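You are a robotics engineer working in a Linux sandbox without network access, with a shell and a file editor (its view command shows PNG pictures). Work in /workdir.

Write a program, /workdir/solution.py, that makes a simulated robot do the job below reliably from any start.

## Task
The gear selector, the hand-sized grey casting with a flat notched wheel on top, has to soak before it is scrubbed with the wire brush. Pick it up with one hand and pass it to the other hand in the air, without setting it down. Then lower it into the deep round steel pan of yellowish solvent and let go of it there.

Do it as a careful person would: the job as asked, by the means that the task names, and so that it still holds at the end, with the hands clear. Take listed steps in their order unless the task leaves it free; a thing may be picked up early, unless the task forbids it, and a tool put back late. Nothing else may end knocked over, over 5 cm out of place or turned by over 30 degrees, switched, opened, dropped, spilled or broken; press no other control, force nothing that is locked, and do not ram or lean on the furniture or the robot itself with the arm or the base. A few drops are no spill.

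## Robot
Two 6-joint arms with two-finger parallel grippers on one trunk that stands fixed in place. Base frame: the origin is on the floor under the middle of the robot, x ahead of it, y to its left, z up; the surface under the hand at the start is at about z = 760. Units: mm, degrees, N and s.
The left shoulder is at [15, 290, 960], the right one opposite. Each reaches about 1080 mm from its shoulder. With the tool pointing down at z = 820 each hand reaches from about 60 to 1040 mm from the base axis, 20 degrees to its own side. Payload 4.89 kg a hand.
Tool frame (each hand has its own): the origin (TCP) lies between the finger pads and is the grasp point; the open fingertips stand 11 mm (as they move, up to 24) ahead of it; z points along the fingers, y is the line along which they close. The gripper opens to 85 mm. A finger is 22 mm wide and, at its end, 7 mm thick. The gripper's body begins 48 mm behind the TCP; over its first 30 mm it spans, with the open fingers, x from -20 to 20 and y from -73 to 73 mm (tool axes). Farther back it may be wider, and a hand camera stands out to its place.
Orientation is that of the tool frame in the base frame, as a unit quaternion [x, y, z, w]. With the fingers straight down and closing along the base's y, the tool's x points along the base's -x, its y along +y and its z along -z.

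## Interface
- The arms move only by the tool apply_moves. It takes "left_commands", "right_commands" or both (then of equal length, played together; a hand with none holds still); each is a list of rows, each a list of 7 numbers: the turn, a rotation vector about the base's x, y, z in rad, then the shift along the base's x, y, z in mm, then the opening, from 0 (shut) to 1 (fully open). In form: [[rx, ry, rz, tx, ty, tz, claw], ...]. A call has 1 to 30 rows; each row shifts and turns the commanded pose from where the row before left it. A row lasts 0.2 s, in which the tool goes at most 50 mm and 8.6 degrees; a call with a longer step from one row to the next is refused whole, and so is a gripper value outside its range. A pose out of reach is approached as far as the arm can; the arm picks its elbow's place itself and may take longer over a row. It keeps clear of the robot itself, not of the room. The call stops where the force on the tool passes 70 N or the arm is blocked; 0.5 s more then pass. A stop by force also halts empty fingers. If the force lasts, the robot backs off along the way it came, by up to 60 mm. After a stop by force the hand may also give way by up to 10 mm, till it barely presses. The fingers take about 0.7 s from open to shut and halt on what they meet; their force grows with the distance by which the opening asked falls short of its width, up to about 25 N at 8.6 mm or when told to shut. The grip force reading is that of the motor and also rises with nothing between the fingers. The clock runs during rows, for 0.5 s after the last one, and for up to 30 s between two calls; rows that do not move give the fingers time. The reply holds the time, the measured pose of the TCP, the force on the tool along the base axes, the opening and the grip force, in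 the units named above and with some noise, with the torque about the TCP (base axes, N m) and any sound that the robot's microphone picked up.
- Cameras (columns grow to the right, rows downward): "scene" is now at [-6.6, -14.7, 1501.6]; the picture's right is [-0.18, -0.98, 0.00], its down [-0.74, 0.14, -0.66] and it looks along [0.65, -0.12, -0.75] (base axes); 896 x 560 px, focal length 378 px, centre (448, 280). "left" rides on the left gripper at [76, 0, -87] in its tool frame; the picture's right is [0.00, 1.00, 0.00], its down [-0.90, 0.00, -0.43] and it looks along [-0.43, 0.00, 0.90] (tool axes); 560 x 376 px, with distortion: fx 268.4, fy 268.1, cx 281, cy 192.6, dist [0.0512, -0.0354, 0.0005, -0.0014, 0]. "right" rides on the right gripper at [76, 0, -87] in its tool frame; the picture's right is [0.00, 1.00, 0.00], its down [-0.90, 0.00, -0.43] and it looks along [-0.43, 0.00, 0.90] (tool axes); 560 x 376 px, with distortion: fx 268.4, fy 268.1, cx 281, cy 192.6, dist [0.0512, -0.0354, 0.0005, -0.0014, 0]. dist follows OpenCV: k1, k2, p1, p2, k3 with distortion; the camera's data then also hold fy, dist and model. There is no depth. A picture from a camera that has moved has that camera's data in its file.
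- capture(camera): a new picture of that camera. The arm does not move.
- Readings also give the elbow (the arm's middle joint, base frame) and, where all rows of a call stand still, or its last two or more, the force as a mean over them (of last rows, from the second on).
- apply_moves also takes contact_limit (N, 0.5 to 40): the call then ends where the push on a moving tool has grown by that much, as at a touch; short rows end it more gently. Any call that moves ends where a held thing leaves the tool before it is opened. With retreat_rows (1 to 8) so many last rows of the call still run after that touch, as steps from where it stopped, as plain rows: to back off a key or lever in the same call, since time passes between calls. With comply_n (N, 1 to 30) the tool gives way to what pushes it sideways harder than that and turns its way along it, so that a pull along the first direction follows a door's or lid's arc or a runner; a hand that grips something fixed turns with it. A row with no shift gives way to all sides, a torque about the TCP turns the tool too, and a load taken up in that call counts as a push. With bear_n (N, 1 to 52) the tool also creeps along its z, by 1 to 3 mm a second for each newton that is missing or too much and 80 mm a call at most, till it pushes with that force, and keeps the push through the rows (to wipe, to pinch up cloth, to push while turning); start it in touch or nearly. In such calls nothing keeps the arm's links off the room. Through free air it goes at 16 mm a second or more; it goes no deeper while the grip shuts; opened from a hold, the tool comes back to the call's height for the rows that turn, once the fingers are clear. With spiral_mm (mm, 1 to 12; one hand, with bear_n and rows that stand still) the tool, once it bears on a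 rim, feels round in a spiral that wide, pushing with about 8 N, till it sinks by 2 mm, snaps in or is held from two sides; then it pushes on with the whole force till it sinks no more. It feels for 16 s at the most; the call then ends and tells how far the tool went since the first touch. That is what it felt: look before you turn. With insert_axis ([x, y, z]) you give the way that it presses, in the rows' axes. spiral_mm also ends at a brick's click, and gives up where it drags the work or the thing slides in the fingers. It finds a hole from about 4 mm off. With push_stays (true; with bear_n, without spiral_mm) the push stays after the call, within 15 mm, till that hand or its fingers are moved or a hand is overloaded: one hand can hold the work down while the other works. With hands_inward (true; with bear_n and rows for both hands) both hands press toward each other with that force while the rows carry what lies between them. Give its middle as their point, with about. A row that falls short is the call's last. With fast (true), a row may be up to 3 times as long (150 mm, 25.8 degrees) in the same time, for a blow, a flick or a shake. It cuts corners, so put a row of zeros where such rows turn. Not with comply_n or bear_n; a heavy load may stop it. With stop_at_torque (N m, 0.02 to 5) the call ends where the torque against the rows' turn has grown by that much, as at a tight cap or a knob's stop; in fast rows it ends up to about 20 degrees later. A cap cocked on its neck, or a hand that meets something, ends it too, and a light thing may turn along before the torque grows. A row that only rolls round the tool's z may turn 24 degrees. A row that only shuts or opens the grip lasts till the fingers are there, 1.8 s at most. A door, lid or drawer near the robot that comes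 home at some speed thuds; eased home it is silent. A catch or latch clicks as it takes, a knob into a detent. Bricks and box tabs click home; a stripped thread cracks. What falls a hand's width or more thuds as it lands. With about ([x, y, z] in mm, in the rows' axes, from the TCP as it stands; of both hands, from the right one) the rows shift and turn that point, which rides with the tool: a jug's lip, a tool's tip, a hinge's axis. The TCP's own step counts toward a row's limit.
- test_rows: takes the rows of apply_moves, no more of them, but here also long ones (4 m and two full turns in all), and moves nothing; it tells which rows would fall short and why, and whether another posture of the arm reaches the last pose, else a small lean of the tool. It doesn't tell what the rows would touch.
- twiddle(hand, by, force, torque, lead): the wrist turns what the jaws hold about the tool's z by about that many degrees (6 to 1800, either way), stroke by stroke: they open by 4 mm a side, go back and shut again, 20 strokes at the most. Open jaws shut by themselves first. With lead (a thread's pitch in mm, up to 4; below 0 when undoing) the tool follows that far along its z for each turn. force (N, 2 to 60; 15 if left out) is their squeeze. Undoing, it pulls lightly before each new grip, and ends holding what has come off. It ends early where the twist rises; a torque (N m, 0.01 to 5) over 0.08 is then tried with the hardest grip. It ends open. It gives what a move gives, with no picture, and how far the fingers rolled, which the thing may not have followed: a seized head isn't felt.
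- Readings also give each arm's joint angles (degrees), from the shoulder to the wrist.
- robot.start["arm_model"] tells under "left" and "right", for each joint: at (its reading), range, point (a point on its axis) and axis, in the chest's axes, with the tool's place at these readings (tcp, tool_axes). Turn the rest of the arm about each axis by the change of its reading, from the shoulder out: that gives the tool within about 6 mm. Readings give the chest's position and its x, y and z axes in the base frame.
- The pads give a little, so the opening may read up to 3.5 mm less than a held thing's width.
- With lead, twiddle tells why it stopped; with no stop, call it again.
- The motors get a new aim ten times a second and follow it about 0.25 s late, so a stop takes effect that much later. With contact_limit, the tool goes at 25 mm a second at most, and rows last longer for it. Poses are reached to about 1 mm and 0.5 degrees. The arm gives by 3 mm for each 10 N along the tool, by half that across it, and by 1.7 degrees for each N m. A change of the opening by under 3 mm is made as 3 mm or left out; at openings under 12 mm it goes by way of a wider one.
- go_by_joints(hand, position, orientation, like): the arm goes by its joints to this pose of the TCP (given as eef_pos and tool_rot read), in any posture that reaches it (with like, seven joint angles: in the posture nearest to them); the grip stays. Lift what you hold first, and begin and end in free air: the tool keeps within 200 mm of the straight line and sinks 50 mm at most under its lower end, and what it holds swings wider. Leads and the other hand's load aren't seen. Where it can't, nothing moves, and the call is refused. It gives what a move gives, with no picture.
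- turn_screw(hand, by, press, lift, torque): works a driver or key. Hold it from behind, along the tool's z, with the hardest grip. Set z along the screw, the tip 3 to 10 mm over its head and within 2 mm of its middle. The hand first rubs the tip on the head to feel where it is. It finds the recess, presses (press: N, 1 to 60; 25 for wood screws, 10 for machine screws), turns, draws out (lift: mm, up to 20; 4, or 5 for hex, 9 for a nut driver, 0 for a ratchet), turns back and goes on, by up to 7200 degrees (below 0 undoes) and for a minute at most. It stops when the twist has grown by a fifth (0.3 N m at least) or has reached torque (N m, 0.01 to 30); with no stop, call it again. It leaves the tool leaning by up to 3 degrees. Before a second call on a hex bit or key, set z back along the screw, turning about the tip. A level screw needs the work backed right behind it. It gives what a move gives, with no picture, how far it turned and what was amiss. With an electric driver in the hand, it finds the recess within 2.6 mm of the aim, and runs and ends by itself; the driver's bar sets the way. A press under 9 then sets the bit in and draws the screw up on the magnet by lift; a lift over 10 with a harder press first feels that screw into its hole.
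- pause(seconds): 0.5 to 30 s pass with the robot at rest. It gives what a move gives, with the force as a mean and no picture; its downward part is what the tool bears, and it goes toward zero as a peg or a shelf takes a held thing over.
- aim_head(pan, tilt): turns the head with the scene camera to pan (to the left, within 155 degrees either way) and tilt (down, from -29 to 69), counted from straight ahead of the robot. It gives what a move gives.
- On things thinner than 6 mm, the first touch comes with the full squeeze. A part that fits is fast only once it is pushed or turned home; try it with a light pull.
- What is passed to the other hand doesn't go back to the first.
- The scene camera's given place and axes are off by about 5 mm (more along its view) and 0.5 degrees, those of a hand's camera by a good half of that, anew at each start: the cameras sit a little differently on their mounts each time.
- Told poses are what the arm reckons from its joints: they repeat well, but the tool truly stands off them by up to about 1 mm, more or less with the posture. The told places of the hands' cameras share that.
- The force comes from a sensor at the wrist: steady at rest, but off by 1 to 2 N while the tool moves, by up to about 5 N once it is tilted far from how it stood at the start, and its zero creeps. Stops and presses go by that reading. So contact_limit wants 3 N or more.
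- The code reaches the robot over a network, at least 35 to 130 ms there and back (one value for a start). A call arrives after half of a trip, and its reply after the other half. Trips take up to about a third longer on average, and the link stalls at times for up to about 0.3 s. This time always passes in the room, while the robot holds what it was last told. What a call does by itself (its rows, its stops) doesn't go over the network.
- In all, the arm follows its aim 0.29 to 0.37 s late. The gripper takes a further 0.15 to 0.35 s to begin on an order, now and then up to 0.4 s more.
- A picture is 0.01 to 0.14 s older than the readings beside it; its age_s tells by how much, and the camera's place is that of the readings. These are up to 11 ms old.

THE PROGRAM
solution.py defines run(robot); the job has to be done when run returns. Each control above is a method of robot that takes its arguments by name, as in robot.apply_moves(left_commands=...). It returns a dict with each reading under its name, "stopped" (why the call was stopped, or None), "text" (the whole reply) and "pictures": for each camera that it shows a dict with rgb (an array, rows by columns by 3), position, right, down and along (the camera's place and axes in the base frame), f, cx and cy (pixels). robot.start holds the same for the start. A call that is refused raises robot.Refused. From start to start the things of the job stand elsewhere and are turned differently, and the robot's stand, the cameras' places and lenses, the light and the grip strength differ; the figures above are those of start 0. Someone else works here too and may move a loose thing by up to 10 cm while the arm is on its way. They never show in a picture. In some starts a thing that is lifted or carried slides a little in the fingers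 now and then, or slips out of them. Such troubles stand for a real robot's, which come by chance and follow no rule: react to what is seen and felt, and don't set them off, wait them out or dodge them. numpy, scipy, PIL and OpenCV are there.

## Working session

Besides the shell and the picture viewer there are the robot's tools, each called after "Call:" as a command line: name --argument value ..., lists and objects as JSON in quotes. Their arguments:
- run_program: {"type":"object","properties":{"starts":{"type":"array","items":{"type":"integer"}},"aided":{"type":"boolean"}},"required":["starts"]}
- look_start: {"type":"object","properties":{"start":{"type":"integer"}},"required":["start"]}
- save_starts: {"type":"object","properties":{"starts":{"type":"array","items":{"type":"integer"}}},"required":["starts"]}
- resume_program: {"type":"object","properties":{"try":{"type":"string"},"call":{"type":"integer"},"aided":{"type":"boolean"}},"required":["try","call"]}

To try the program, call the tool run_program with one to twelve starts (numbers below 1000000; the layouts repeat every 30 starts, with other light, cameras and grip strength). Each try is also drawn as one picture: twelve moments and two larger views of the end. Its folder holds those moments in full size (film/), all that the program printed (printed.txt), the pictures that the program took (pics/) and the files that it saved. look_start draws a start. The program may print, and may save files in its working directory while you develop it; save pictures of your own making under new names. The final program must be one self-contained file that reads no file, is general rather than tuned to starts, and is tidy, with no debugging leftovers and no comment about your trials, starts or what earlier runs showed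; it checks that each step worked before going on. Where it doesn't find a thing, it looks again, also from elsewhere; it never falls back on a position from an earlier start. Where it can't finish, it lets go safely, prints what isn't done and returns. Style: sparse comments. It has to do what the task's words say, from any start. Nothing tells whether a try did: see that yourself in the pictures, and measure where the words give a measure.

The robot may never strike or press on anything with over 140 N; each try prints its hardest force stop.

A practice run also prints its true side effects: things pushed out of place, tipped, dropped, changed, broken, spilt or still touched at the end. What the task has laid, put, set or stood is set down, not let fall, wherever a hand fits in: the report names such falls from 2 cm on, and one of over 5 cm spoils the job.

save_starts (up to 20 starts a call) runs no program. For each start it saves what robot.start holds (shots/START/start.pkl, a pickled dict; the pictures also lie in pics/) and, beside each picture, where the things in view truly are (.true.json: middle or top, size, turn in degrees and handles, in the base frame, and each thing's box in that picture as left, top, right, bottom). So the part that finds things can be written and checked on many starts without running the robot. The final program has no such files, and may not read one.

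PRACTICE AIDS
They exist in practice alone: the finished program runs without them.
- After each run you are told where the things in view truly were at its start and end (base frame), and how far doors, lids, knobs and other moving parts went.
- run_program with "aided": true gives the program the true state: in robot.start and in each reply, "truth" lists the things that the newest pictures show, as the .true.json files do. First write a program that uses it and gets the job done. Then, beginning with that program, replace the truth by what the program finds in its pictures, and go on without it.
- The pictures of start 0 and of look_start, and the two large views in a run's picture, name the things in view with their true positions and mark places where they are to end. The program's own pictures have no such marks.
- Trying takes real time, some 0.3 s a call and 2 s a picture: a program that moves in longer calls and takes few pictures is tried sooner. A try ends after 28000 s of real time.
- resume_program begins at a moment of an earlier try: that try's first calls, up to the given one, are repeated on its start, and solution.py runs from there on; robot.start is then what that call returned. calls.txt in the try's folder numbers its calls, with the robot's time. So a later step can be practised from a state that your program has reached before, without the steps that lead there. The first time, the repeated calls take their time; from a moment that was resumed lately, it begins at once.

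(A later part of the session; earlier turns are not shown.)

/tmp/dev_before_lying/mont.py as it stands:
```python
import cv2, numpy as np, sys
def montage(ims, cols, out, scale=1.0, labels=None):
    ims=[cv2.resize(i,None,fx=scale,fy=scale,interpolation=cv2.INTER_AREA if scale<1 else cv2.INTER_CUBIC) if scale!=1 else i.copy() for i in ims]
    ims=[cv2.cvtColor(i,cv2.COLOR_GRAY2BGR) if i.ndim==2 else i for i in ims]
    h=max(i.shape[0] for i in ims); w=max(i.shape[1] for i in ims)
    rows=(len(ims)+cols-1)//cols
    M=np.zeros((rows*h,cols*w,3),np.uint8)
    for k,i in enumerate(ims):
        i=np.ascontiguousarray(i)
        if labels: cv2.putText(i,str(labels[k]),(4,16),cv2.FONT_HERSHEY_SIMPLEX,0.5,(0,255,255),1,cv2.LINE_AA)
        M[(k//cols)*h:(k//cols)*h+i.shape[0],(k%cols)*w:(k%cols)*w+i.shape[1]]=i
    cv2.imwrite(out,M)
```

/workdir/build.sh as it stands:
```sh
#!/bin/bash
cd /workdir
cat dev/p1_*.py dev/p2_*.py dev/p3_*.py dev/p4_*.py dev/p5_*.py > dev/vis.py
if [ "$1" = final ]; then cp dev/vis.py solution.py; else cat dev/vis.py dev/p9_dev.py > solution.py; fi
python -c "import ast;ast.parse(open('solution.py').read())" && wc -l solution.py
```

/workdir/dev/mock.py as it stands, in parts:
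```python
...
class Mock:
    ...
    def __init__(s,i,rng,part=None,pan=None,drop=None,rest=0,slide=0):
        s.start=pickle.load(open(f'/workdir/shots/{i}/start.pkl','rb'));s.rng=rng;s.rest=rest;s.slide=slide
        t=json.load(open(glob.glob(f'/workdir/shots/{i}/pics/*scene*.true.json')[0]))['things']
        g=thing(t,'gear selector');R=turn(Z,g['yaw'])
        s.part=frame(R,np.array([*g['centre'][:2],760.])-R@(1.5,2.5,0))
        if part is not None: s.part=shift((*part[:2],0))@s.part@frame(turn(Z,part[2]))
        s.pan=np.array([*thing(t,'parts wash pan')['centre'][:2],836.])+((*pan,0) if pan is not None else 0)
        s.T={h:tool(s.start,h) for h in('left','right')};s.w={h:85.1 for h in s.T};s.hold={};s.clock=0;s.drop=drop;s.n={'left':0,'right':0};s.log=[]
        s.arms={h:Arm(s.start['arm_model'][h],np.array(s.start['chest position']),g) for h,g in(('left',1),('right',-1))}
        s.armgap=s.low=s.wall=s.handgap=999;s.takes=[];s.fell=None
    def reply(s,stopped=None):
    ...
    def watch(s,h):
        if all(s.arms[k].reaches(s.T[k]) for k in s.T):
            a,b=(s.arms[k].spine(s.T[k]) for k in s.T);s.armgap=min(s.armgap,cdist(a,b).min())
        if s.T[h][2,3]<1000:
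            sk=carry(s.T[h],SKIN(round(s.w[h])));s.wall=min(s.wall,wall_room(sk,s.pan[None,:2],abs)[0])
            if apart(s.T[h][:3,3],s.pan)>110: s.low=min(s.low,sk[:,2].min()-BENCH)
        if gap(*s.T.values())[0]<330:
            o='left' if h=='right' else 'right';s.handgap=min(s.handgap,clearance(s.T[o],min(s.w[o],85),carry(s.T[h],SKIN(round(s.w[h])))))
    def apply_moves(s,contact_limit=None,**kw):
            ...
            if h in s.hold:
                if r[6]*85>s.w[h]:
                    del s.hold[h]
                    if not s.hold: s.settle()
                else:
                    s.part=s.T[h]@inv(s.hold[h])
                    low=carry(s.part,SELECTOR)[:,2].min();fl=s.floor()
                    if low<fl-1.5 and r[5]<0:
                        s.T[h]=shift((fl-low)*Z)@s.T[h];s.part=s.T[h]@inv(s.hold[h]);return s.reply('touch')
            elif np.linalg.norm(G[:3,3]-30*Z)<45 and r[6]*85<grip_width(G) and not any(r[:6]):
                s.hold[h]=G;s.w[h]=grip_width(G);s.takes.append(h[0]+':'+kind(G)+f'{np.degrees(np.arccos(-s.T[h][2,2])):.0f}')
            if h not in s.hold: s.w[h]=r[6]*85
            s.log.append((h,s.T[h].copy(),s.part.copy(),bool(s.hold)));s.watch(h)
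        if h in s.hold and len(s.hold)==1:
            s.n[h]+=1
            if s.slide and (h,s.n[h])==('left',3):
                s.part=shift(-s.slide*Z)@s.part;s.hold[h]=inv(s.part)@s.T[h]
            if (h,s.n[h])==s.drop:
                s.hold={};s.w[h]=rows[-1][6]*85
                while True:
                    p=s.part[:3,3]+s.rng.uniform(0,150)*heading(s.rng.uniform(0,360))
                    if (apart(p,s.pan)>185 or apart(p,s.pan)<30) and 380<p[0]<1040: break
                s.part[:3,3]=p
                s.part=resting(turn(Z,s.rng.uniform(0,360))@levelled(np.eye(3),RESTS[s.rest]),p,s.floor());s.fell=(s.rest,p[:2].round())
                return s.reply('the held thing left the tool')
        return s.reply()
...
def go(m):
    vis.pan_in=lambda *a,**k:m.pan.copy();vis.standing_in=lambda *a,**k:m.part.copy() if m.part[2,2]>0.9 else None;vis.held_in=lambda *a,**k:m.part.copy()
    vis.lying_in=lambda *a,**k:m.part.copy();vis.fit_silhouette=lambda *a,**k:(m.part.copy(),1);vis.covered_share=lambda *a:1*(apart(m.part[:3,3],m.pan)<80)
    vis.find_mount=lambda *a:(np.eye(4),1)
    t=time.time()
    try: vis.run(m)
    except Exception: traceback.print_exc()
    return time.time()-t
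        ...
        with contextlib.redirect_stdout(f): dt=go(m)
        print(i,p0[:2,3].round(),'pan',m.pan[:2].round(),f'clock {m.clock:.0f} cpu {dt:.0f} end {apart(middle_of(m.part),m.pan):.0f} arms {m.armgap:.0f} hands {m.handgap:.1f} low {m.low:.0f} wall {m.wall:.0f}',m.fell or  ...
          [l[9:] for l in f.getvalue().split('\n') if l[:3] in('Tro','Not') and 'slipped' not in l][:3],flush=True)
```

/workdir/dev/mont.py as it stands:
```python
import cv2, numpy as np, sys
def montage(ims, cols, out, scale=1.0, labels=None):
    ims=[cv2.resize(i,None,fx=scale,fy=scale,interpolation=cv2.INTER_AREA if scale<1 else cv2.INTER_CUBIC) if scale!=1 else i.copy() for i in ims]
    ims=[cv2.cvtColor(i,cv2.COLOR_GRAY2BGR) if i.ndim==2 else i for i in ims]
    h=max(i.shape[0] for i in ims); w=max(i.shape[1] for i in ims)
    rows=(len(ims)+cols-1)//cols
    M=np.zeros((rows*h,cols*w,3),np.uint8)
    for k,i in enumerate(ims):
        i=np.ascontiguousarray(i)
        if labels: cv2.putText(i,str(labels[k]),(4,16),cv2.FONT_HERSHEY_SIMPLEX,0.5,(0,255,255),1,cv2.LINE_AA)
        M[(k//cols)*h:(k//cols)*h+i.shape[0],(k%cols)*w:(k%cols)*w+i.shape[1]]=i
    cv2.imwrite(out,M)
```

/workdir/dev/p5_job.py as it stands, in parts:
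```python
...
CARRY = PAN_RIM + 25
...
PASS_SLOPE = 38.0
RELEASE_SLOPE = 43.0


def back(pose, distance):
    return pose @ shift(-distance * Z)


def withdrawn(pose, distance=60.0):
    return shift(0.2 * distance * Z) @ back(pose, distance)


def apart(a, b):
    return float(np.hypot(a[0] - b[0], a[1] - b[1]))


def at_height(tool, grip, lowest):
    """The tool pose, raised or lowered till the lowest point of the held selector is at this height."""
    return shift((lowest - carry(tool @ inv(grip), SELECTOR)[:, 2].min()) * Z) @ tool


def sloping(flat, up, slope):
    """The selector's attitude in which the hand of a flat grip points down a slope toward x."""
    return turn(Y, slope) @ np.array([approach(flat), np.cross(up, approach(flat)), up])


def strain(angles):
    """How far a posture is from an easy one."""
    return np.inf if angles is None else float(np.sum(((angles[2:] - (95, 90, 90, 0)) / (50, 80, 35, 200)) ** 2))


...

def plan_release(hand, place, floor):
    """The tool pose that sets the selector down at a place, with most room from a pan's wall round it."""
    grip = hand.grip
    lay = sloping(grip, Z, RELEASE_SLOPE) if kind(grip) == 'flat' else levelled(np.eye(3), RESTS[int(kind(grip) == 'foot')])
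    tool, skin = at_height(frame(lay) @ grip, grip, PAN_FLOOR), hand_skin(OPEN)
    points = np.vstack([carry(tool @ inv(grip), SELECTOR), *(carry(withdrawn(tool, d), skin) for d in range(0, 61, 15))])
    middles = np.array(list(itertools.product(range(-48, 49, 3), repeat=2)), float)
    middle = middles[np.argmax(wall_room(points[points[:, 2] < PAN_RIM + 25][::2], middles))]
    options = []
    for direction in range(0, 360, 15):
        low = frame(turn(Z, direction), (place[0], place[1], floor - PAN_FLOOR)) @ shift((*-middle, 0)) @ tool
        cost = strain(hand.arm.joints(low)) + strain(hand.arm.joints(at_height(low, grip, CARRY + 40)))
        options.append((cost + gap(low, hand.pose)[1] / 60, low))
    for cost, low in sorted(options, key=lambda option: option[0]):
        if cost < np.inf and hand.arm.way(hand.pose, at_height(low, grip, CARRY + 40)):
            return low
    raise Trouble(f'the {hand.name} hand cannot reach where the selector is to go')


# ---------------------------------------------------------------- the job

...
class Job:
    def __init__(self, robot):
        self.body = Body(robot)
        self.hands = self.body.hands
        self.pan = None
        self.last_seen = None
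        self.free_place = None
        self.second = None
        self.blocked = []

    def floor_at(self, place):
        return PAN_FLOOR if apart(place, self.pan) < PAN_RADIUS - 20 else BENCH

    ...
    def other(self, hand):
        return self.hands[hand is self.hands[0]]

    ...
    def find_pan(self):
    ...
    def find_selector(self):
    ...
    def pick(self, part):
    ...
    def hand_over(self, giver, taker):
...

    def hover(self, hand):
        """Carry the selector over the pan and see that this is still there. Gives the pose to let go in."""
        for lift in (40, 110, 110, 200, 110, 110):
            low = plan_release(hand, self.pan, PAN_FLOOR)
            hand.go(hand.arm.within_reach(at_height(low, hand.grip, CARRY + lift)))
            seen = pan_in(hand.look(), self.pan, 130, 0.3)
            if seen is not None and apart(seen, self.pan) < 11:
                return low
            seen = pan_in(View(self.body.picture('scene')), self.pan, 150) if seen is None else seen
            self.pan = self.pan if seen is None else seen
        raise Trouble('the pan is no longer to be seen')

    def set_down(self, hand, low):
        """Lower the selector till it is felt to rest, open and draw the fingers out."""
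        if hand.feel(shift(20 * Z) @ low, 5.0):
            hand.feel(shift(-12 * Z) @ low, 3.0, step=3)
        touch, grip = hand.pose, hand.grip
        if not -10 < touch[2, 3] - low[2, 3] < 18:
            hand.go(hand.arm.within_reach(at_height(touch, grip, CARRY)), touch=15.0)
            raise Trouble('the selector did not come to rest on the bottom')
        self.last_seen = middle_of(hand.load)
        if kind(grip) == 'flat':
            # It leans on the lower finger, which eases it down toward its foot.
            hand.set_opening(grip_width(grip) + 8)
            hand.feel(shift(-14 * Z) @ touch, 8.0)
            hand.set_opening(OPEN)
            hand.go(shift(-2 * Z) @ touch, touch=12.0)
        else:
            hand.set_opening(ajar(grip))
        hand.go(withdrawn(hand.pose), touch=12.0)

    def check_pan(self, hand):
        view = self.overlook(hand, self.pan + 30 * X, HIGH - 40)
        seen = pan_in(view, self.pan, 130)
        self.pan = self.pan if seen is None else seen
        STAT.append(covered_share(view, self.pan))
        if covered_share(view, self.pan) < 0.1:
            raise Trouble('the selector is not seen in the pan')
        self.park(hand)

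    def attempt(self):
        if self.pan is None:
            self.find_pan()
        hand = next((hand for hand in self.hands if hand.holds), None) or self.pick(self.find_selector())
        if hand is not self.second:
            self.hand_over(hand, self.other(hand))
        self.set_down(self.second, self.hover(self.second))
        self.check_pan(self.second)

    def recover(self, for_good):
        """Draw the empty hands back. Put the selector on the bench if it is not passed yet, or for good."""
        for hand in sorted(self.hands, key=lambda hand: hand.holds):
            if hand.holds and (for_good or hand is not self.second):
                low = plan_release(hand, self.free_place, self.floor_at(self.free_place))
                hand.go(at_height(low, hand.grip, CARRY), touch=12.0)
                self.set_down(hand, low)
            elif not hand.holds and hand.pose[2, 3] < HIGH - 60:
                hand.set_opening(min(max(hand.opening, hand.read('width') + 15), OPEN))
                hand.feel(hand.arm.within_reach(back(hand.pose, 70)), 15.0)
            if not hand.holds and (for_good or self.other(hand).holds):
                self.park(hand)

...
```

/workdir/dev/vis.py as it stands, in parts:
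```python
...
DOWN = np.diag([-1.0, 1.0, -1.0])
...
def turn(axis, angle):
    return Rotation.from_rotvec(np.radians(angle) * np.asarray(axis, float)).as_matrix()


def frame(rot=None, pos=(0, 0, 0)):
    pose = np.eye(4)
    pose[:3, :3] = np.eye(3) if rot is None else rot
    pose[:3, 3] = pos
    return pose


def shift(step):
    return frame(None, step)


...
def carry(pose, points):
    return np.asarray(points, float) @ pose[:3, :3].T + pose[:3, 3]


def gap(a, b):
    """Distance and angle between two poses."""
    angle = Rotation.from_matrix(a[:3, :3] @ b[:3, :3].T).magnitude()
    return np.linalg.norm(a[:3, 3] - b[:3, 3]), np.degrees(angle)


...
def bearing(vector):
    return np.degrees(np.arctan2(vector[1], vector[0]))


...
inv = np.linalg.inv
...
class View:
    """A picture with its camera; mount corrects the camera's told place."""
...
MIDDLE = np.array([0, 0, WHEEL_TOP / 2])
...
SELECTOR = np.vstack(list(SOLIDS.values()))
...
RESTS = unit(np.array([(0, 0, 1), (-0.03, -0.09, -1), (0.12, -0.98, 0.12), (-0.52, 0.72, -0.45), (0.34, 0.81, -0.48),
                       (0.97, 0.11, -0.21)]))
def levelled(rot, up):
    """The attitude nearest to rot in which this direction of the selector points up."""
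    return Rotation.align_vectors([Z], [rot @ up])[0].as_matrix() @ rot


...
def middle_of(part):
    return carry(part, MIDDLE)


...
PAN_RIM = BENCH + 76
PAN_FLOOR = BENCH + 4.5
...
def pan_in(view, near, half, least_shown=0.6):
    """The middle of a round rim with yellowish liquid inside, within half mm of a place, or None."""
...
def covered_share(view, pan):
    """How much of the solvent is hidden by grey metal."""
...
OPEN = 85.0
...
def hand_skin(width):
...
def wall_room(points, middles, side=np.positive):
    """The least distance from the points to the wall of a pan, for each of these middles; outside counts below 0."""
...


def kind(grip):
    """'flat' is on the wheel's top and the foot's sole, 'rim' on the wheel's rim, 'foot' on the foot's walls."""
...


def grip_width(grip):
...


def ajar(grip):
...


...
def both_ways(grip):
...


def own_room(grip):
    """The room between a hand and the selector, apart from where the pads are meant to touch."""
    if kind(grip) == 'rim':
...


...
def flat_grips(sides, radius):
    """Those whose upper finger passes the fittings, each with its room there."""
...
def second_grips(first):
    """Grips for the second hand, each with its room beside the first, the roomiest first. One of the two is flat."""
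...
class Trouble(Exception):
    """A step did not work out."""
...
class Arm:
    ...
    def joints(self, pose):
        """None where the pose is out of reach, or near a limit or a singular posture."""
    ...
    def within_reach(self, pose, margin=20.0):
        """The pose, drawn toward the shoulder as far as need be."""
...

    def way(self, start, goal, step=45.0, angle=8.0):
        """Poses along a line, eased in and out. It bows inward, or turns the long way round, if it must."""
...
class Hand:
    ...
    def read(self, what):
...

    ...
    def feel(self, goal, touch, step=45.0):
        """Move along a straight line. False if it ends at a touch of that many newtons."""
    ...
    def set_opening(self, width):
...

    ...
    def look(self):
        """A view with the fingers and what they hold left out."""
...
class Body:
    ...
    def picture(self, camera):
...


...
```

View /workdir/view/a.png

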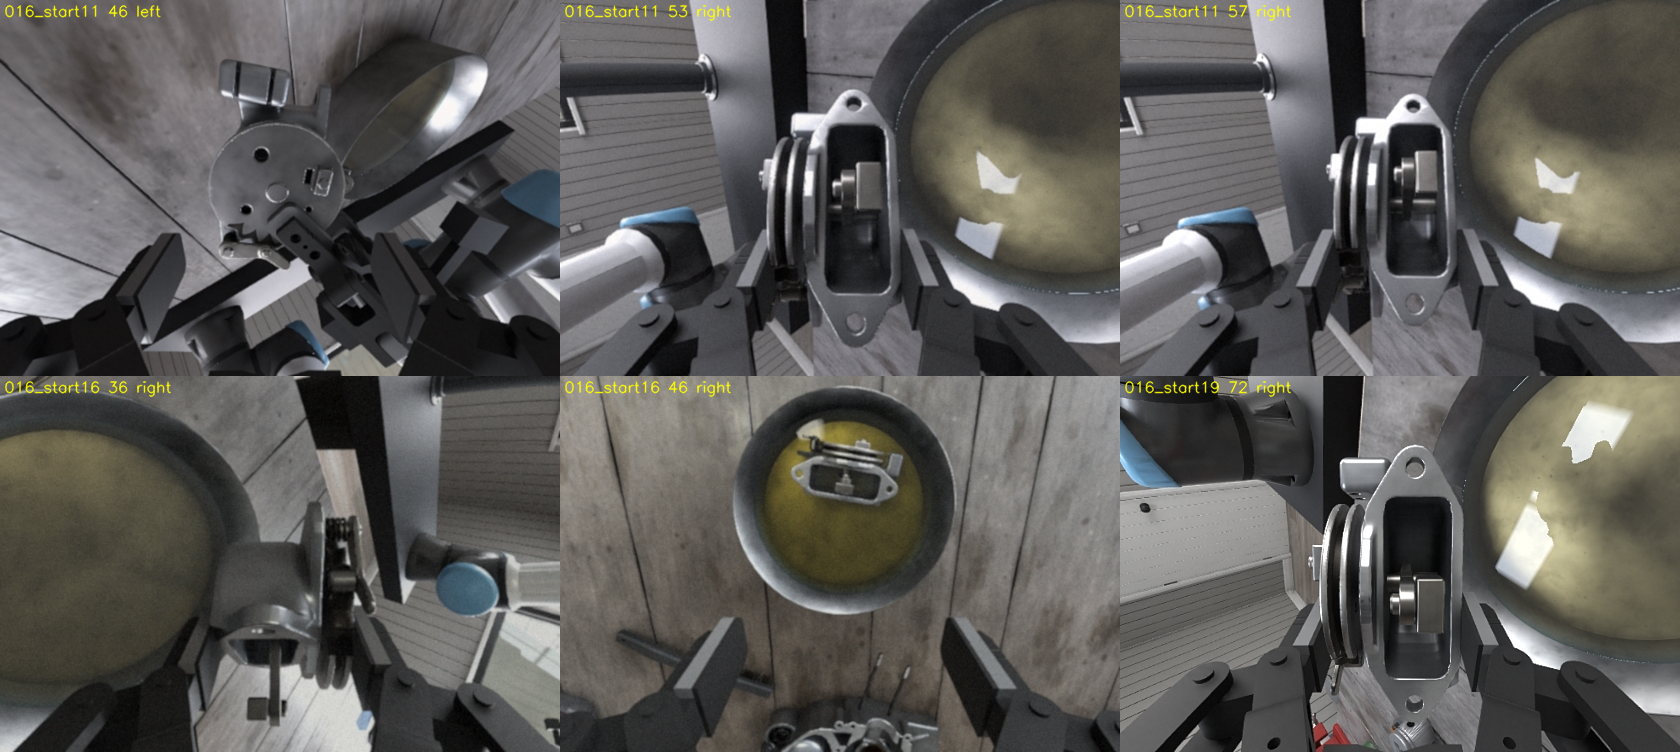

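```bash
cd /workdir && python - <<'E'
p='dev/p5_job.py';s=open(p).read()
old=s[s.index('def plan_release('):s.index('# ---------------------------------------------------------------- the job')]
new='''def fit_in_pan(grip, slope):
    """A tool pose that rests the selector in a pan at the origin, with most room from its wall; and that room."""
    lay = sloping(grip, Z, slope) if kind(grip) == 'flat' else levelled(np.eye(3), RESTS[int(kind(grip) == 'foot')])
    tool, skin = at_height(frame(lay) @ grip, grip, PAN_FLOOR), hand_skin(OPEN)
    points = np.vstack([carry(tool @ inv(grip), SELECTOR), *(carry(withdrawn(tool, d), skin) for d in range(0, 61, 15))])
    middles = np.array(list(itertools.product(range(-48, 49, 3), repeat=2)), float)
    rooms = wall_room(points[points[:, 2] < PAN_RIM + 25][::2], middles)
    return shift((*-middles[np.argmax(rooms)], 0)) @ tool, rooms.max()


def plan_release(hand, place, floor, least_room):
    """The tool pose from which the selector is eased onto the floor at a place, as upright as a pan allows."""
    for slope in RELEASE_SLOPES:
        tool, room = fit_in_pan(hand.grip, slope)
        if room > least_room:
            break
    options = []
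    for direction in range(0, 360, 15):
        ready = frame(turn(Z, direction), (place[0], place[1], floor - PAN_FLOOR)) @ back(tool, RUN_IN)
        above = at_height(ready, hand.grip, CARRY + 40)
        cost = sum(strain(hand.arm.joints(pose)) for pose in (above, back(ready, -RUN_IN)))
        options.append((cost + gap(ready, hand.pose)[1] / 60, ready, above))
    for cost, ready, above in sorted(options, key=lambda option: option[0]):
        if cost < np.inf and hand.arm.way(hand.pose, above):
            return ready
    raise Trouble(f'the {hand.name} hand cannot reach where the selector is to go')


'''
s=s.replace(old,new)
s=s.replace('RELEASE_SLOPE = 43.0\n','RELEASE_SLOPES = (43.0, 58.0, 70.0)\nRUN_IN = 32.0\n')
old=s[s.index('    def hover('):s.index('    def check_pan(')]
new='''    def hover(self, hand):
        """Carry the selector over the pan and see that this is still there. Gives the pose to lower it to."""
        for lift in (40, 110, 110, 200, 110, 110):
            ready = plan_release(hand, self.pan, PAN_FLOOR, self.least_room)
            hand.go(hand.arm.within_reach(at_height(ready, hand.grip, CARRY + lift)))
            seen = pan_in(hand.look(), self.pan, 130, 0.3)
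            if seen is not None and apart(seen, self.pan) < 11:
                return ready
            seen = pan_in(View(self.body.picture('scene')), self.pan, 150) if seen is None else seen
            self.pan = self.pan if seen is None else seen
        raise Trouble('the pan is no longer to be seen')

    def lower(self, hand, ready):
        """The last part runs along the fingers, so a slide in them only makes the selector touch down sooner."""
        if not hand.feel(ready, 5.0) or hand.feel(back(ready, -RUN_IN - 16), 3.0, step=4):
            self.least_room += 10
            hand.go(hand.arm.within_reach(at_height(hand.pose, hand.grip, CARRY)), touch=15.0)
            raise Trouble('the selector did not come to rest on the bottom')
        self.last_seen = middle_of(hand.load)

    @staticmethod
    def let_go(hand):
        touch, grip = hand.pose, hand.grip
        if kind(grip) == 'flat':
            # It leans on the lower finger, which eases it down onto its foot.
            hand.set_opening(grip_width(grip) + 8)
            hand.feel(shift(-14 * Z) @ touch, 8.0)
            hand.set_opening(OPEN)
            hand.go(shift(-2 * Z) @ touch, touch=12.0)
        else:
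            hand.set_opening(ajar(grip))
        hand.go(withdrawn(hand.pose), touch=12.0)

'''
s=s.replace(old,new)
s=s.replace('''        if covered_share(view, self.pan) < 0.1:
            raise''','''        if covered_share(view, self.pan) < 0.1:
            self.lowered = False
            raise''')
old=s[s.index('    def attempt('):s.index('    def recover(')]
new='''    def attempt(self):
        if self.pan is None:
            self.find_pan()
        if not self.lowered:
            hand = next((hand for hand in self.hands if hand.holds), None) or self.pick(self.find_selector())
            if hand is not self.second:
                self.hand_over(hand, self.other(hand))
            self.lower(self.second, self.hover(self.second))
            self.lowered = True
            self.let_go(self.second)
        self.check_pan(self.second)

'''
s=s.replace(old,new)
s=s.replace('''                low = plan_release(hand, self.free_place, self.floor_at(self.free_place))
                hand.go(at_height(low, hand.grip, CARRY), touch=12.0)
                self.set_down(hand, low)
''','''                ready = plan_release(hand, self.free_place, self.floor_at(self.free_place), 0)
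                hand.go(at_height(ready, hand.grip, CARRY), touch=12.0)
                self.lower(hand, ready)
                self.let_go(hand)
''')
s=s.replace('''        self.second = None
        self.blocked = []
''','''        self.second = None
        self.lowered = False
        self.least_room = 3.0
        self.blocked = []
''')
open(p,'w').write(s)
p='dev/mock.py';s=open(p).read()
s=s.replace("s.T[h]=shift((fl-low)*Z)@s.T[h]","s.T[h]=shift(np.array(r[3:6])*(fl-low)/r[5])@s.T[h]")
s=s.replace("s.log.append((h,s.T[h].copy(),s.part.copy(),bool(s.hold)));s.watch(h)","s.log.append((h,s.T[h].copy(),s.part.copy(),bool(s.hold)));s.watch(h)\n            if h in s.hold and apart(s.part[:3,3],s.pan)<100: s.pwall=min(s.pwall,wall_room(carry(s.part,SELECTOR),s.pan[None,:2])[0])")
s=s.replace("s.armgap=s.low=s.wall=s.handgap=999","s.armgap=s.low=s.wall=s.handgap=s.pwall=999")
s=s.replace("wall {m.wall:.0f}'","wall {m.wall:.0f}/{m.pwall:.0f}'")
s=s.replace("            if (h,s.n[h])==s.drop:","            if s.slide and h=='right' and s.n[h] in(1,2):\n                s.part=shift(10*s.T[h][:3,2])@s.part;s.hold[h]=inv(s.part)@s.T[h]\n            if (h,s.n[h])==s.drop:")
open(p,'w').write(s)
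E
./build.sh; python - <<'E'
import sys;sys.path.insert(0,'/workdir/dev')
from util import *
for rad in (28,22):
  for room,g in flat_grips(range(0,360,10),rad):
    off=(g[:3,3]-MIDDLE)@np.cross(Z,-g[:3,2])
    if abs(off)<5 and off>-1: print(rad,round(bearing(-g[:3,2])%360),round(off),[round(fit_in_pan(g,s)[1]) for s in RELEASE_SLOPES],[round(fit_in_pan(both_ways(g)[1],s)[1]) for s in RELEASE_SLOPES],end=' | ')
  print()
E
(OMP_NUM_THREADS=1 timeout 500 python dev/mock.py x 0 > /tmp/m0.txt 2>&1 &) ; OMP_NUM_THREADS=1 timeout 400 python dev/mock.py s 1 > /tmp/m1.txt 2>&1; cut -c1-140 /tmp/m0.txt /tmp/m1.txt
```

```text
1164 solution.py
28 60 4 [19, 33, 40] [19, 33, 40] | 28 70 0 [19, 33, 40] [19, 34, 40] | 28 70 4 [19, 34, 40] [19, 34, 40] | 28 80 0 [20, 33, 40] [20, 33, 40] | 28 80 4 [20, 33, 40] [20, 33, 40] | 28 90 0 [20, 34, 39] [20, 34, 39] | 28 90 4 [20, 34, 38] [20, 34, 39] | 28 100 0 [20, 32, 39] [20, 32, 39] | 28 100 4 [20, 32, 39] [20, 32, 38] | 28 110 0 [19, 33, 39] [19, 33, 39] | 28 110 4 [19, 32, 39] [19, 33, 39] | 28 120 0 [19, 31, 37] [18, 31, 37] | 28 230 0 [8, 27, 41] [8, 27, 41] | 
22 60 5 [19, 33, 39] [19, 33, 39] | 22 70 0 [20, 34, 39] [19, 34, 39] | 22 70 4 [20, 34, 39] [20, 34, 39] | 22 80 0 [20, 33, 40] [20, 33, 40] | 22 80 4 [20, 33, 40] [20, 33, 40] | 22 90 0 [20, 34, 38] [21, 34, 38] | 22 90 4 [20, 34, 37] [21, 34, 37] | 22 100 0 [20, 33, 38] [20, 33, 38] | 22 100 4 [20, 32, 37] [20, 32, 37] | 22 110 0 [20, 33, 38] [20, 33, 38] | 22 110 5 [20, 33, 38] [19, 33, 38] | 22 230 0 [10, 27, 39] [9, 27, 40] | 
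0 [821. 151.] pan [ 567. -186.] clock 135 cpu 2 end 31 arms 207 hands 7.1 low 33 wall 6/7  l:rim5 r:flat52 []
1 [1028.  117.] pan [ 521. -379.] clock 148 cpu 5 end 41 arms 169 hands 6.5 low 33 wall 16/18  l:rim35 r:flat52 []
2 [977.  55.] pan [ 485. -116.] clock 144 cpu 2 end 31 arms 257 hands 13.1 low 32 wall 6/5  l:rim20 r:flat52 []
3 [777. 279.] pan [ 568. -214.] clock 127 cpu 2 end 31 arms 237 hands 7.1 low 33 wall 6/5  l:rim5 r:flat52 []
4 [820. 144.] pan [ 521. -129.] clock 132 cpu 2 end 31 arms 252 hands 7.1 low 33 wall 6/5  l:rim5 r:flat52 []
5 [808.  79.] pan [539. -69.] clock 131 cpu 2 end 31 arms 252 hands 7.1 low 33 wall 6/5  l:rim5 r:flat52 []
6 [817.  94.] pan [501.  12.] clock 131 cpu 2 end 31 arms 227 hands 7.1 low 33 wall 6/7  l:rim5 r:flat52 []
7 [1023.  195.] pan [567.  90.] clock 128 cpu 2 end 31 arms 221 hands 13.1 low 32 wall 6/5  l:rim20 r:flat52 []
8 [905. 107.] pan [ 453. -131.] clock 128 cpu 2 end 31 arms 246 hands 9.0 low 33 wall 6/4  l:rim0 r:flat52 []
9 [740.  97.] pan [480. -30.] clock 144 cpu 2 end 31 arms 252 hands 7.1 low 33 wall 6/5  l:rim5 r:flat52 []
10 [849. 214.] pan [ 607. -287.] clock 147 cpu 2 end 31 arms 252 hands 7.1 low 33 wall 6/7  l:rim5 r:flat52 []
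11 [780. 131.] pan [499. -22.] clock 145 cpu 2 end 31 arms 252 hands 7.1 low 33 wall 6/7  l:rim5 r:flat52 []
12 [834.  97.] pan [ 626. -295.] clock 125 cpu 2 end 31 arms 252 hands 7.1 low 33 wall 6/7  l:rim5 r:flat52 []
13 [949. 119.] pan [ 544. -353.] clock 127 cpu 2 end 28 arms 231 hands 5.1 low 32 wall 6/7  l:rim10 r:flat52 []
14 [871.  93.] pan [ 607. -207.] clock 138 cpu 2 end 31 arms 236 hands 7.1 low 33 wall 6/7  l:rim5 r:flat52 []
15 [976.  52.] pan [ 453. -290.] clock 119 cpu 2 end 43 arms 270 hands 9.9 low 32 wall 19/20  l:rim20 r:flat52 []
16 [876.  88.] pan [ 609. -188.] clock 125 cpu 2 end 31 arms 252 hands 7.1 low 33 wall 6/7  l:rim5 r:flat52 []
17 [885. 103.] pan [543. -45.] clock 141 cpu 2 end 31 arms 252 hands 7.1 low 33 wall 6/5  l:rim5 r:flat52 []
18 [980. 106.] pan [576. -24.] clock 135 cpu 2 end 44 arms 267 hands 6.1 low 32 wall 18/17  l:rim20 r:flat52 []
19 [822.  78.] pan [ 520. -342.] clock 116 cpu 2 end 31 arms 252 hands 7.1 low 33 wall 6/7  l:rim5 r:flat52 []
20 [874. 192.] pan [ 535. -254.] clock 136 cpu 2 end 31 arms 207 hands 7.1 low 33 wall 6/5  l:rim5 r:flat52 []
21 [927. 117.] pan [576. -13.] clock 127 cpu 2 end 31 arms 238 hands 9.6 low 30 wall 6/7  l:rim7 r:flat52 []
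22 [1051.  196.] pan [ 600. -221.] clock 132 cpu 3 end 31 arms 214 hands 19.9 low 34 wall 6/7  l:rim45 r:flat52 []
23 [891. 107.] pan [ 635. -372.] clock 123 cpu 2 end 31 arms 252 hands 7.1 low 33 wall 6/7  l:rim5 r:flat52 []
24 [833.  89.] pan [ 477. -212.] clock 128 cpu 2 end 31 arms 237 hands 7.1 low 33 wall 6/7  l:rim5 r:flat52 []
25 [1032.  101.] pan [ 533. -363.] clock 146 cpu 4 end 41 arms 169 hands 6.5 low 33 wall 16/16  l:rim35 r:flat52 []
26 [885. 142.] pan [ 540. -248.] clock 120 cpu 2 end 31 arms 252 hands 7.1 low 33 wall 6/7  l:rim5 r:flat52 []
27 [963. 209.] pan [615.  87.] clock 114 cpu 2 end 31 arms 239 hands 6.9 low 33 wall 6/6  l:rim5 r:flat52 []
28 [872.  90.] pan [ 536. -251.] clock 133 cpu 2 end 31 arms 236 hands 7.1 low 33 wall 6/7  l:rim5 r:flat52 []
29 [935. 159.] pan [628.  39.] clock 114 cpu 2 end 31 arms 226 hands 6.9 low 33 wall 6/6  l:rim5 r:flat52 []
0 [821. 151.] pan [ 567. -186.] clock 134 cpu 2 end 31 arms 207 hands 10.8 low 33 wall 0/5  l:rim5 r:flat52 []
1 [1028.  117.] pan [ 521. -379.] clock 146 cpu 5 end 41 arms 174 hands 2.3 low 33 wall 6/18  l:rim35 r:flat52 []
2 [977.  55.] pan [ 485. -116.] clock 142 cpu 2 end 31 arms 256 hands 10.4 low 32 wall 0/7  l:rim20 r:flat52 []
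3 [777. 279.] pan [ 568. -214.] clock 126 cpu 2 end 31 arms 237 hands 10.8 low 33 wall 0/7  l:rim5 r:flat52 []
4 [820. 144.] pan [ 521. -129.] clock 130 cpu 2 end 31 arms 258 hands 10.8 low 33 wall 0/5  l:rim5 r:flat52 []
5 [808.  79.] pan [539. -69.] clock 129 cpu 2 end 31 arms 258 hands 10.8 low 33 wall 0/7  l:rim5 r:flat52 []
6 [817.  94.] pan [501.  12.] clock 126 cpu 2 end 31 arms 227 hands 10.8 low 33 wall 0/5  l:rim5 r:flat52 []
7 [1023.  195.] pan [567.  90.] clock 127 cpu 2 end 31 arms 224 hands 10.4 low 32 wall 0/7  l:rim20 r:flat52 []
8 [905. 107.] pan [ 453. -131.] clock 130 cpu 2 end 31 arms 248 hands 7.9 low 33 wall 0/7  l:rim0 r:flat52 []
9 [740.  97.] pan [480. -30.] clock 143 cpu 2 end 31 arms 250 hands 10.8 low 33 wall 0/5  l:rim5 r:flat52 []
10 [849. 214.] pan [ 607. -287.] clock 145 cpu 2 end 31 arms 258 hands 10.8 low 33 wall 0/5  l:rim5 r:flat52 []
11 [780. 131.] pan [499. -22.] clock 144 cpu 2 end 31 arms 258 hands 10.8 low 33 wall 0/5  l:rim5 r:flat52 []
12 [834.  97.] pan [ 626. -295.] clock 123 cpu 2 end 31 arms 258 hands 10.8 low 33 wall 0/5  l:rim5 r:flat52 []
13 [949. 119.] pan [ 544. -353.] clock 126 cpu 2 end 31 arms 238 hands 6.7 low 32 wall 0/4  l:rim10 r:flat52 []
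14 [871.  93.] pan [ 607. -207.] clock 136 cpu 2 end 31 arms 236 hands 10.8 low 33 wall 0/5  l:rim5 r:flat52 []
15 [976.  52.] pan [ 453. -290.] clock 117 cpu 2 end 43 arms 275 hands 10.4 low 32 wall 9/18  l:rim20 r:flat52 []
16 [876.  88.] pan [ 609. -188.] clock 123 cpu 2 end 31 arms 258 hands 10.8 low 33 wall 0/5  l:rim5 r:flat52 []
17 [885. 103.] pan [543. -45.] clock 139 cpu 2 end 31 arms 258 hands 10.8 low 33 wall 0/7  l:rim5 r:flat52 []
18 [980. 106.] pan [576. -24.] clock 133 cpu 2 end 41 arms 270 hands 3.9 low 32 wall 6/16  l:rim20 r:flat52 []
19 [822.  78.] pan [ 520. -342.] clock 115 cpu 2 end 31 arms 258 hands 10.8 low 33 wall 0/5  l:rim5 r:flat52 []
20 [874. 192.] pan [ 535. -254.] clock 134 cpu 2 end 31 arms 207 hands 10.8 low 33 wall 0/7  l:rim5 r:flat52 []
21 [927. 117.] pan [576. -13.] clock 126 cpu 2 end 31 arms 238 hands 11.2 low 30 wall 0/5  l:rim7 r:flat52 []
22 [1051.  196.] pan [ 600. -221.] clock 130 cpu 3 end 31 arms 218 hands 17.5 low 34 wall 0/5  l:rim45 r:flat52 []
23 [891. 107.] pan [ 635. -372.] clock 122 cpu 2 end 31 arms 258 hands 10.8 low 33 wall 0/5  l:rim5 r:flat52 []
24 [833.  89.] pan [ 477. -212.] clock 127 cpu 2 end 31 arms 237 hands 10.8 low 33 wall 0/5  l:rim5 r:flat52 []
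25 [1032.  101.] pan [ 533. -363.] clock 144 cpu 4 end 41 arms 174 hands 2.3 low 33 wall 6/18  l:rim35 r:flat52 []
26 [885. 142.] pan [ 540. -248.] clock 119 cpu 2 end 31 arms 258 hands 10.8 low 33 wall 0/5  l:rim5 r:flat52 []
27 [963. 209.] pan [615.  87.] clock 112 cpu 2 end 32 arms 245 hands 6.3 low 33 wall 0/5  l:rim5 r:flat52 []
28 [872.  90.] pan [ 536. -251.] clock 132 cpu 2 end 31 arms 236 hands 10.8 low 33 wall 0/5  l:rim5 r:flat52 []
29 [935. 159.] pan [628.  39.] clock 113 cpu 2 end 32 arms 226 hands 6.3 low 33 wall 0/5  l:rim5 r:flat52 []
```

```bash
cd /workdir && cat > /tmp/rooms.py <<'E'
import sys;sys.path.insert(0,'/workdir/dev')
from util import *
def desc(g):
    return '%3d/%+2d'%(round(bearing(-g[:3,2])%360),round((g[:3,3]-MIDDLE)@np.cross(Z,-g[:3,2])))
for across in (65,70,75,80,90,95,100,105):
  for lean in (-30,-20,-10,-5,0,5,10,20,30):
    rot = turn(Z, across - 90) @ turn(Y, -lean) @ DOWN
    g=frame(rot, 50 * Z + (3.5-abs(lean)/8) * rot[:, 2])
    out=[]
    for w in both_ways(g):
        S=second_grips(w)
        a=[(r,x) for r,x in S if x[1,2]<0][:1];b=[(r,x) for r,x in S if x[1,2]>0][:1]
        out.append('  '.join('%4.1f %s'%(v[0][0],desc(v[0][1])) if v else '    -      ' for v in (a,b)))
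    print('%3d %3d own %.1f |'%(across,lean,own_room(g)),' | '.join(out))
E
python /tmp/rooms.py
```

```text
 65 -30 own 6.2 | 10.0 105/+5      -       | 10.0 105/+5      -      
 65 -20 own 6.2 |  9.9 105/+5      -       |  9.9 105/+5      -      
 65 -10 own 6.2 |  7.9 115/-4      -       |  7.9 115/-4      -      
 65  -5 own 5.6 |  7.7 110/+4      -       |  7.7 110/+4      -      
 65   0 own 5.4 |  6.7 115/+0      -       |  6.7 115/+0      -      
 65   5 own 5.4 |  4.7 115/+0      -       |  4.7 115/+0      -      
 65  10 own 4.3 |  4.5 110/+9      -       |  4.5 110/+9      -      
 65  20 own 3.5 |     -            -       |     -            -      
 65  30 own 3.4 |     -            -       |     -            -      
 70 -30 own 6.1 |  7.9 105/+9      -       |  7.9 105/+9      -      
 70 -20 own 5.9 |  7.9 105/+9      -       |  7.9 105/+9      -      
 70 -10 own 5.1 |  6.9 115/+0      -       |  6.9 115/+0      -      
 70  -5 own 5.3 |  5.9 120/-5      -       |  5.9 120/-5      -      
 70   0 own 5.4 |  4.6 110/+9      -       |  4.6 110/+9      -      
 70   5 own 6.1 |  3.5 115/+4      -       |  3.5 115/+4      -      
 70  10 own 6.1 |  2.3 120/+0      -       |  2.3 120/+0      -      
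 70  20 own 6.1 |     -            -       |     -            -      
 70  30 own 6.1 |     -            -       |     -            -      
 75 -30 own 5.8 |  6.5 115/+0   1.8 225/-4 |  6.5 115/+0   1.8 225/-4
 75 -20 own 5.5 |  6.3 110/+4   1.8 225/-4 |  6.3 110/+4   1.8 225/-4
 75 -10 own 5.2 |  5.0 120/-5      -       |  5.0 120/-5      -      
 75  -5 own 5.1 |  3.5 120/-5      -       |  3.5 120/-5      -      
 75   0 own 5.3 |  2.2 120/+0      -       |  2.2 120/+0      -      
 75   5 own 6.2 |     -            -       |     -            -      
 75  10 own 6.2 |     -            -       |     -            -      
 75  20 own 6.2 |     -            -       |     -            -      
 75  30 own 6.2 |     -            -       |     -            -      
 80 -30 own 5.6 |  4.6 110/+9   3.4 230/-9 |  4.6 110/+9   3.4 230/-9
 80 -20 own 5.2 |  4.6 110/+9   3.4 230/-9 |  4.6 110/+9   3.4 230/-9
 80 -10 own 5.2 |  3.4 115/+4   2.6 230/-9 |  3.4 115/+4   2.6 230/-9
 80  -5 own 5.1 |  2.2 120/+0      -       |  2.2 120/+0      -      
 80   0 own 5.4 |     -            -       |     -            -      
 80   5 own 6.1 |     -            -       |     -            -      
 80  10 own 6.2 |     -            -       |     -            -      
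 80  20 own 6.2 |     -            -       |     -            -      
 80  30 own 6.2 |     -            -       |     -            -      
 90 -30 own 5.7 |     -         6.3 235/-5 |     -         6.3 235/-5
 90 -20 own 5.2 |     -         6.3 235/-5 |     -         6.3 235/-5
 90 -10 own 5.1 |     -         6.2 235/-9 |     -         6.2 235/-9
 90  -5 own 5.3 |     -         3.9 230/-4 |     -         3.9 230/-4
 90   0 own 5.5 |     -         3.4 230/-9 |     -         3.4 230/-9
 90   5 own 5.3 |     -         3.3 230/-9 |     -         3.3 230/-9
 90  10 own 5.1 |     -         1.6 230/-9 |     -         1.6 230/-9
 90  20 own 5.2 |     -            -       |     -            -      
 90  30 own 5.7 |     -            -       |     -            -      
 95 -30 own 6.0 |     -         9.4 240/-9 |     -         9.4 240/-9
 95 -20 own 5.4 |     -         9.4 240/-9 |     -         9.4 240/-9
 95 -10 own 5.8 |     -         6.7 235/-5 |     -         6.7 235/-5
 95  -5 own 5.8 |     -         6.2 235/-9 |     -         6.2 235/-9
 95   0 own 5.4 |     -         5.1 235/-9 |     -         5.1 235/-9
 95   5 own 5.2 |     -         3.7 230/-4 |     -         3.7 230/-4
 95  10 own 5.0 |     -         3.4 230/-9 |     -         3.4 230/-9
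 95  20 own 5.1 |  1.6  65/-5      -       |  1.6  65/-5      -      
 95  30 own 5.6 |  1.6  65/-5      -       |  1.6  65/-5      -      
100 -30 own 5.4 |     -         9.4 240/-9 |     -         9.4 240/-9
100 -20 own 4.9 |     -         9.4 240/-9 |     -         9.4 240/-9
100 -10 own 5.0 |     -         9.4 240/-9 |     -         9.4 240/-9
100  -5 own 5.0 |     -         7.5 240/-9 |     -         7.5 240/-9
100   0 own 5.0 |     -         6.2 235/-9 |     -         6.2 235/-9
100   5 own 5.1 |     -         6.2 235/-9 |     -         6.2 235/-9
100  10 own 5.2 |  2.0  65/+0   4.6 230/-4 |  2.0  65/+0   4.6 230/-4
100  20 own 5.2 |  2.8  65/+0   3.2 230/-9 |  2.8  65/+0   3.2 230/-9
100  30 own 5.4 |  3.3  65/+0      -       |  3.3  65/+0      -      
105 -30 own 4.2 |     -         9.4 240/-9 |     -         9.4 240/-9
105 -20 own 3.5 |     -         9.4 240/-9 |     -         9.4 240/-9
105 -10 own 3.4 |     -         9.4 240/-9 |     -         9.4 240/-9
105  -5 own 3.4 |     -         9.4 240/-9 |     -         9.4 240/-9
105   0 own 3.7 |  1.6  65/-5   8.5 240/-9 |  1.6  65/-5   8.5 240/-9
105   5 own 4.1 |  2.2  65/+0   6.7 235/-5 |  2.2  65/+0   6.7 235/-5
105  10 own 4.1 |  4.6  65/+0   6.2 235/-9 |  4.6  65/+0   6.2 235/-9
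105  20 own 4.1 |  6.2  70/-4   4.0 230/-4 |  6.2  70/-4   4.0 230/-4
105  30 own 4.1 |  6.5  65/+0      -       |  6.5  65/+0      -      
```

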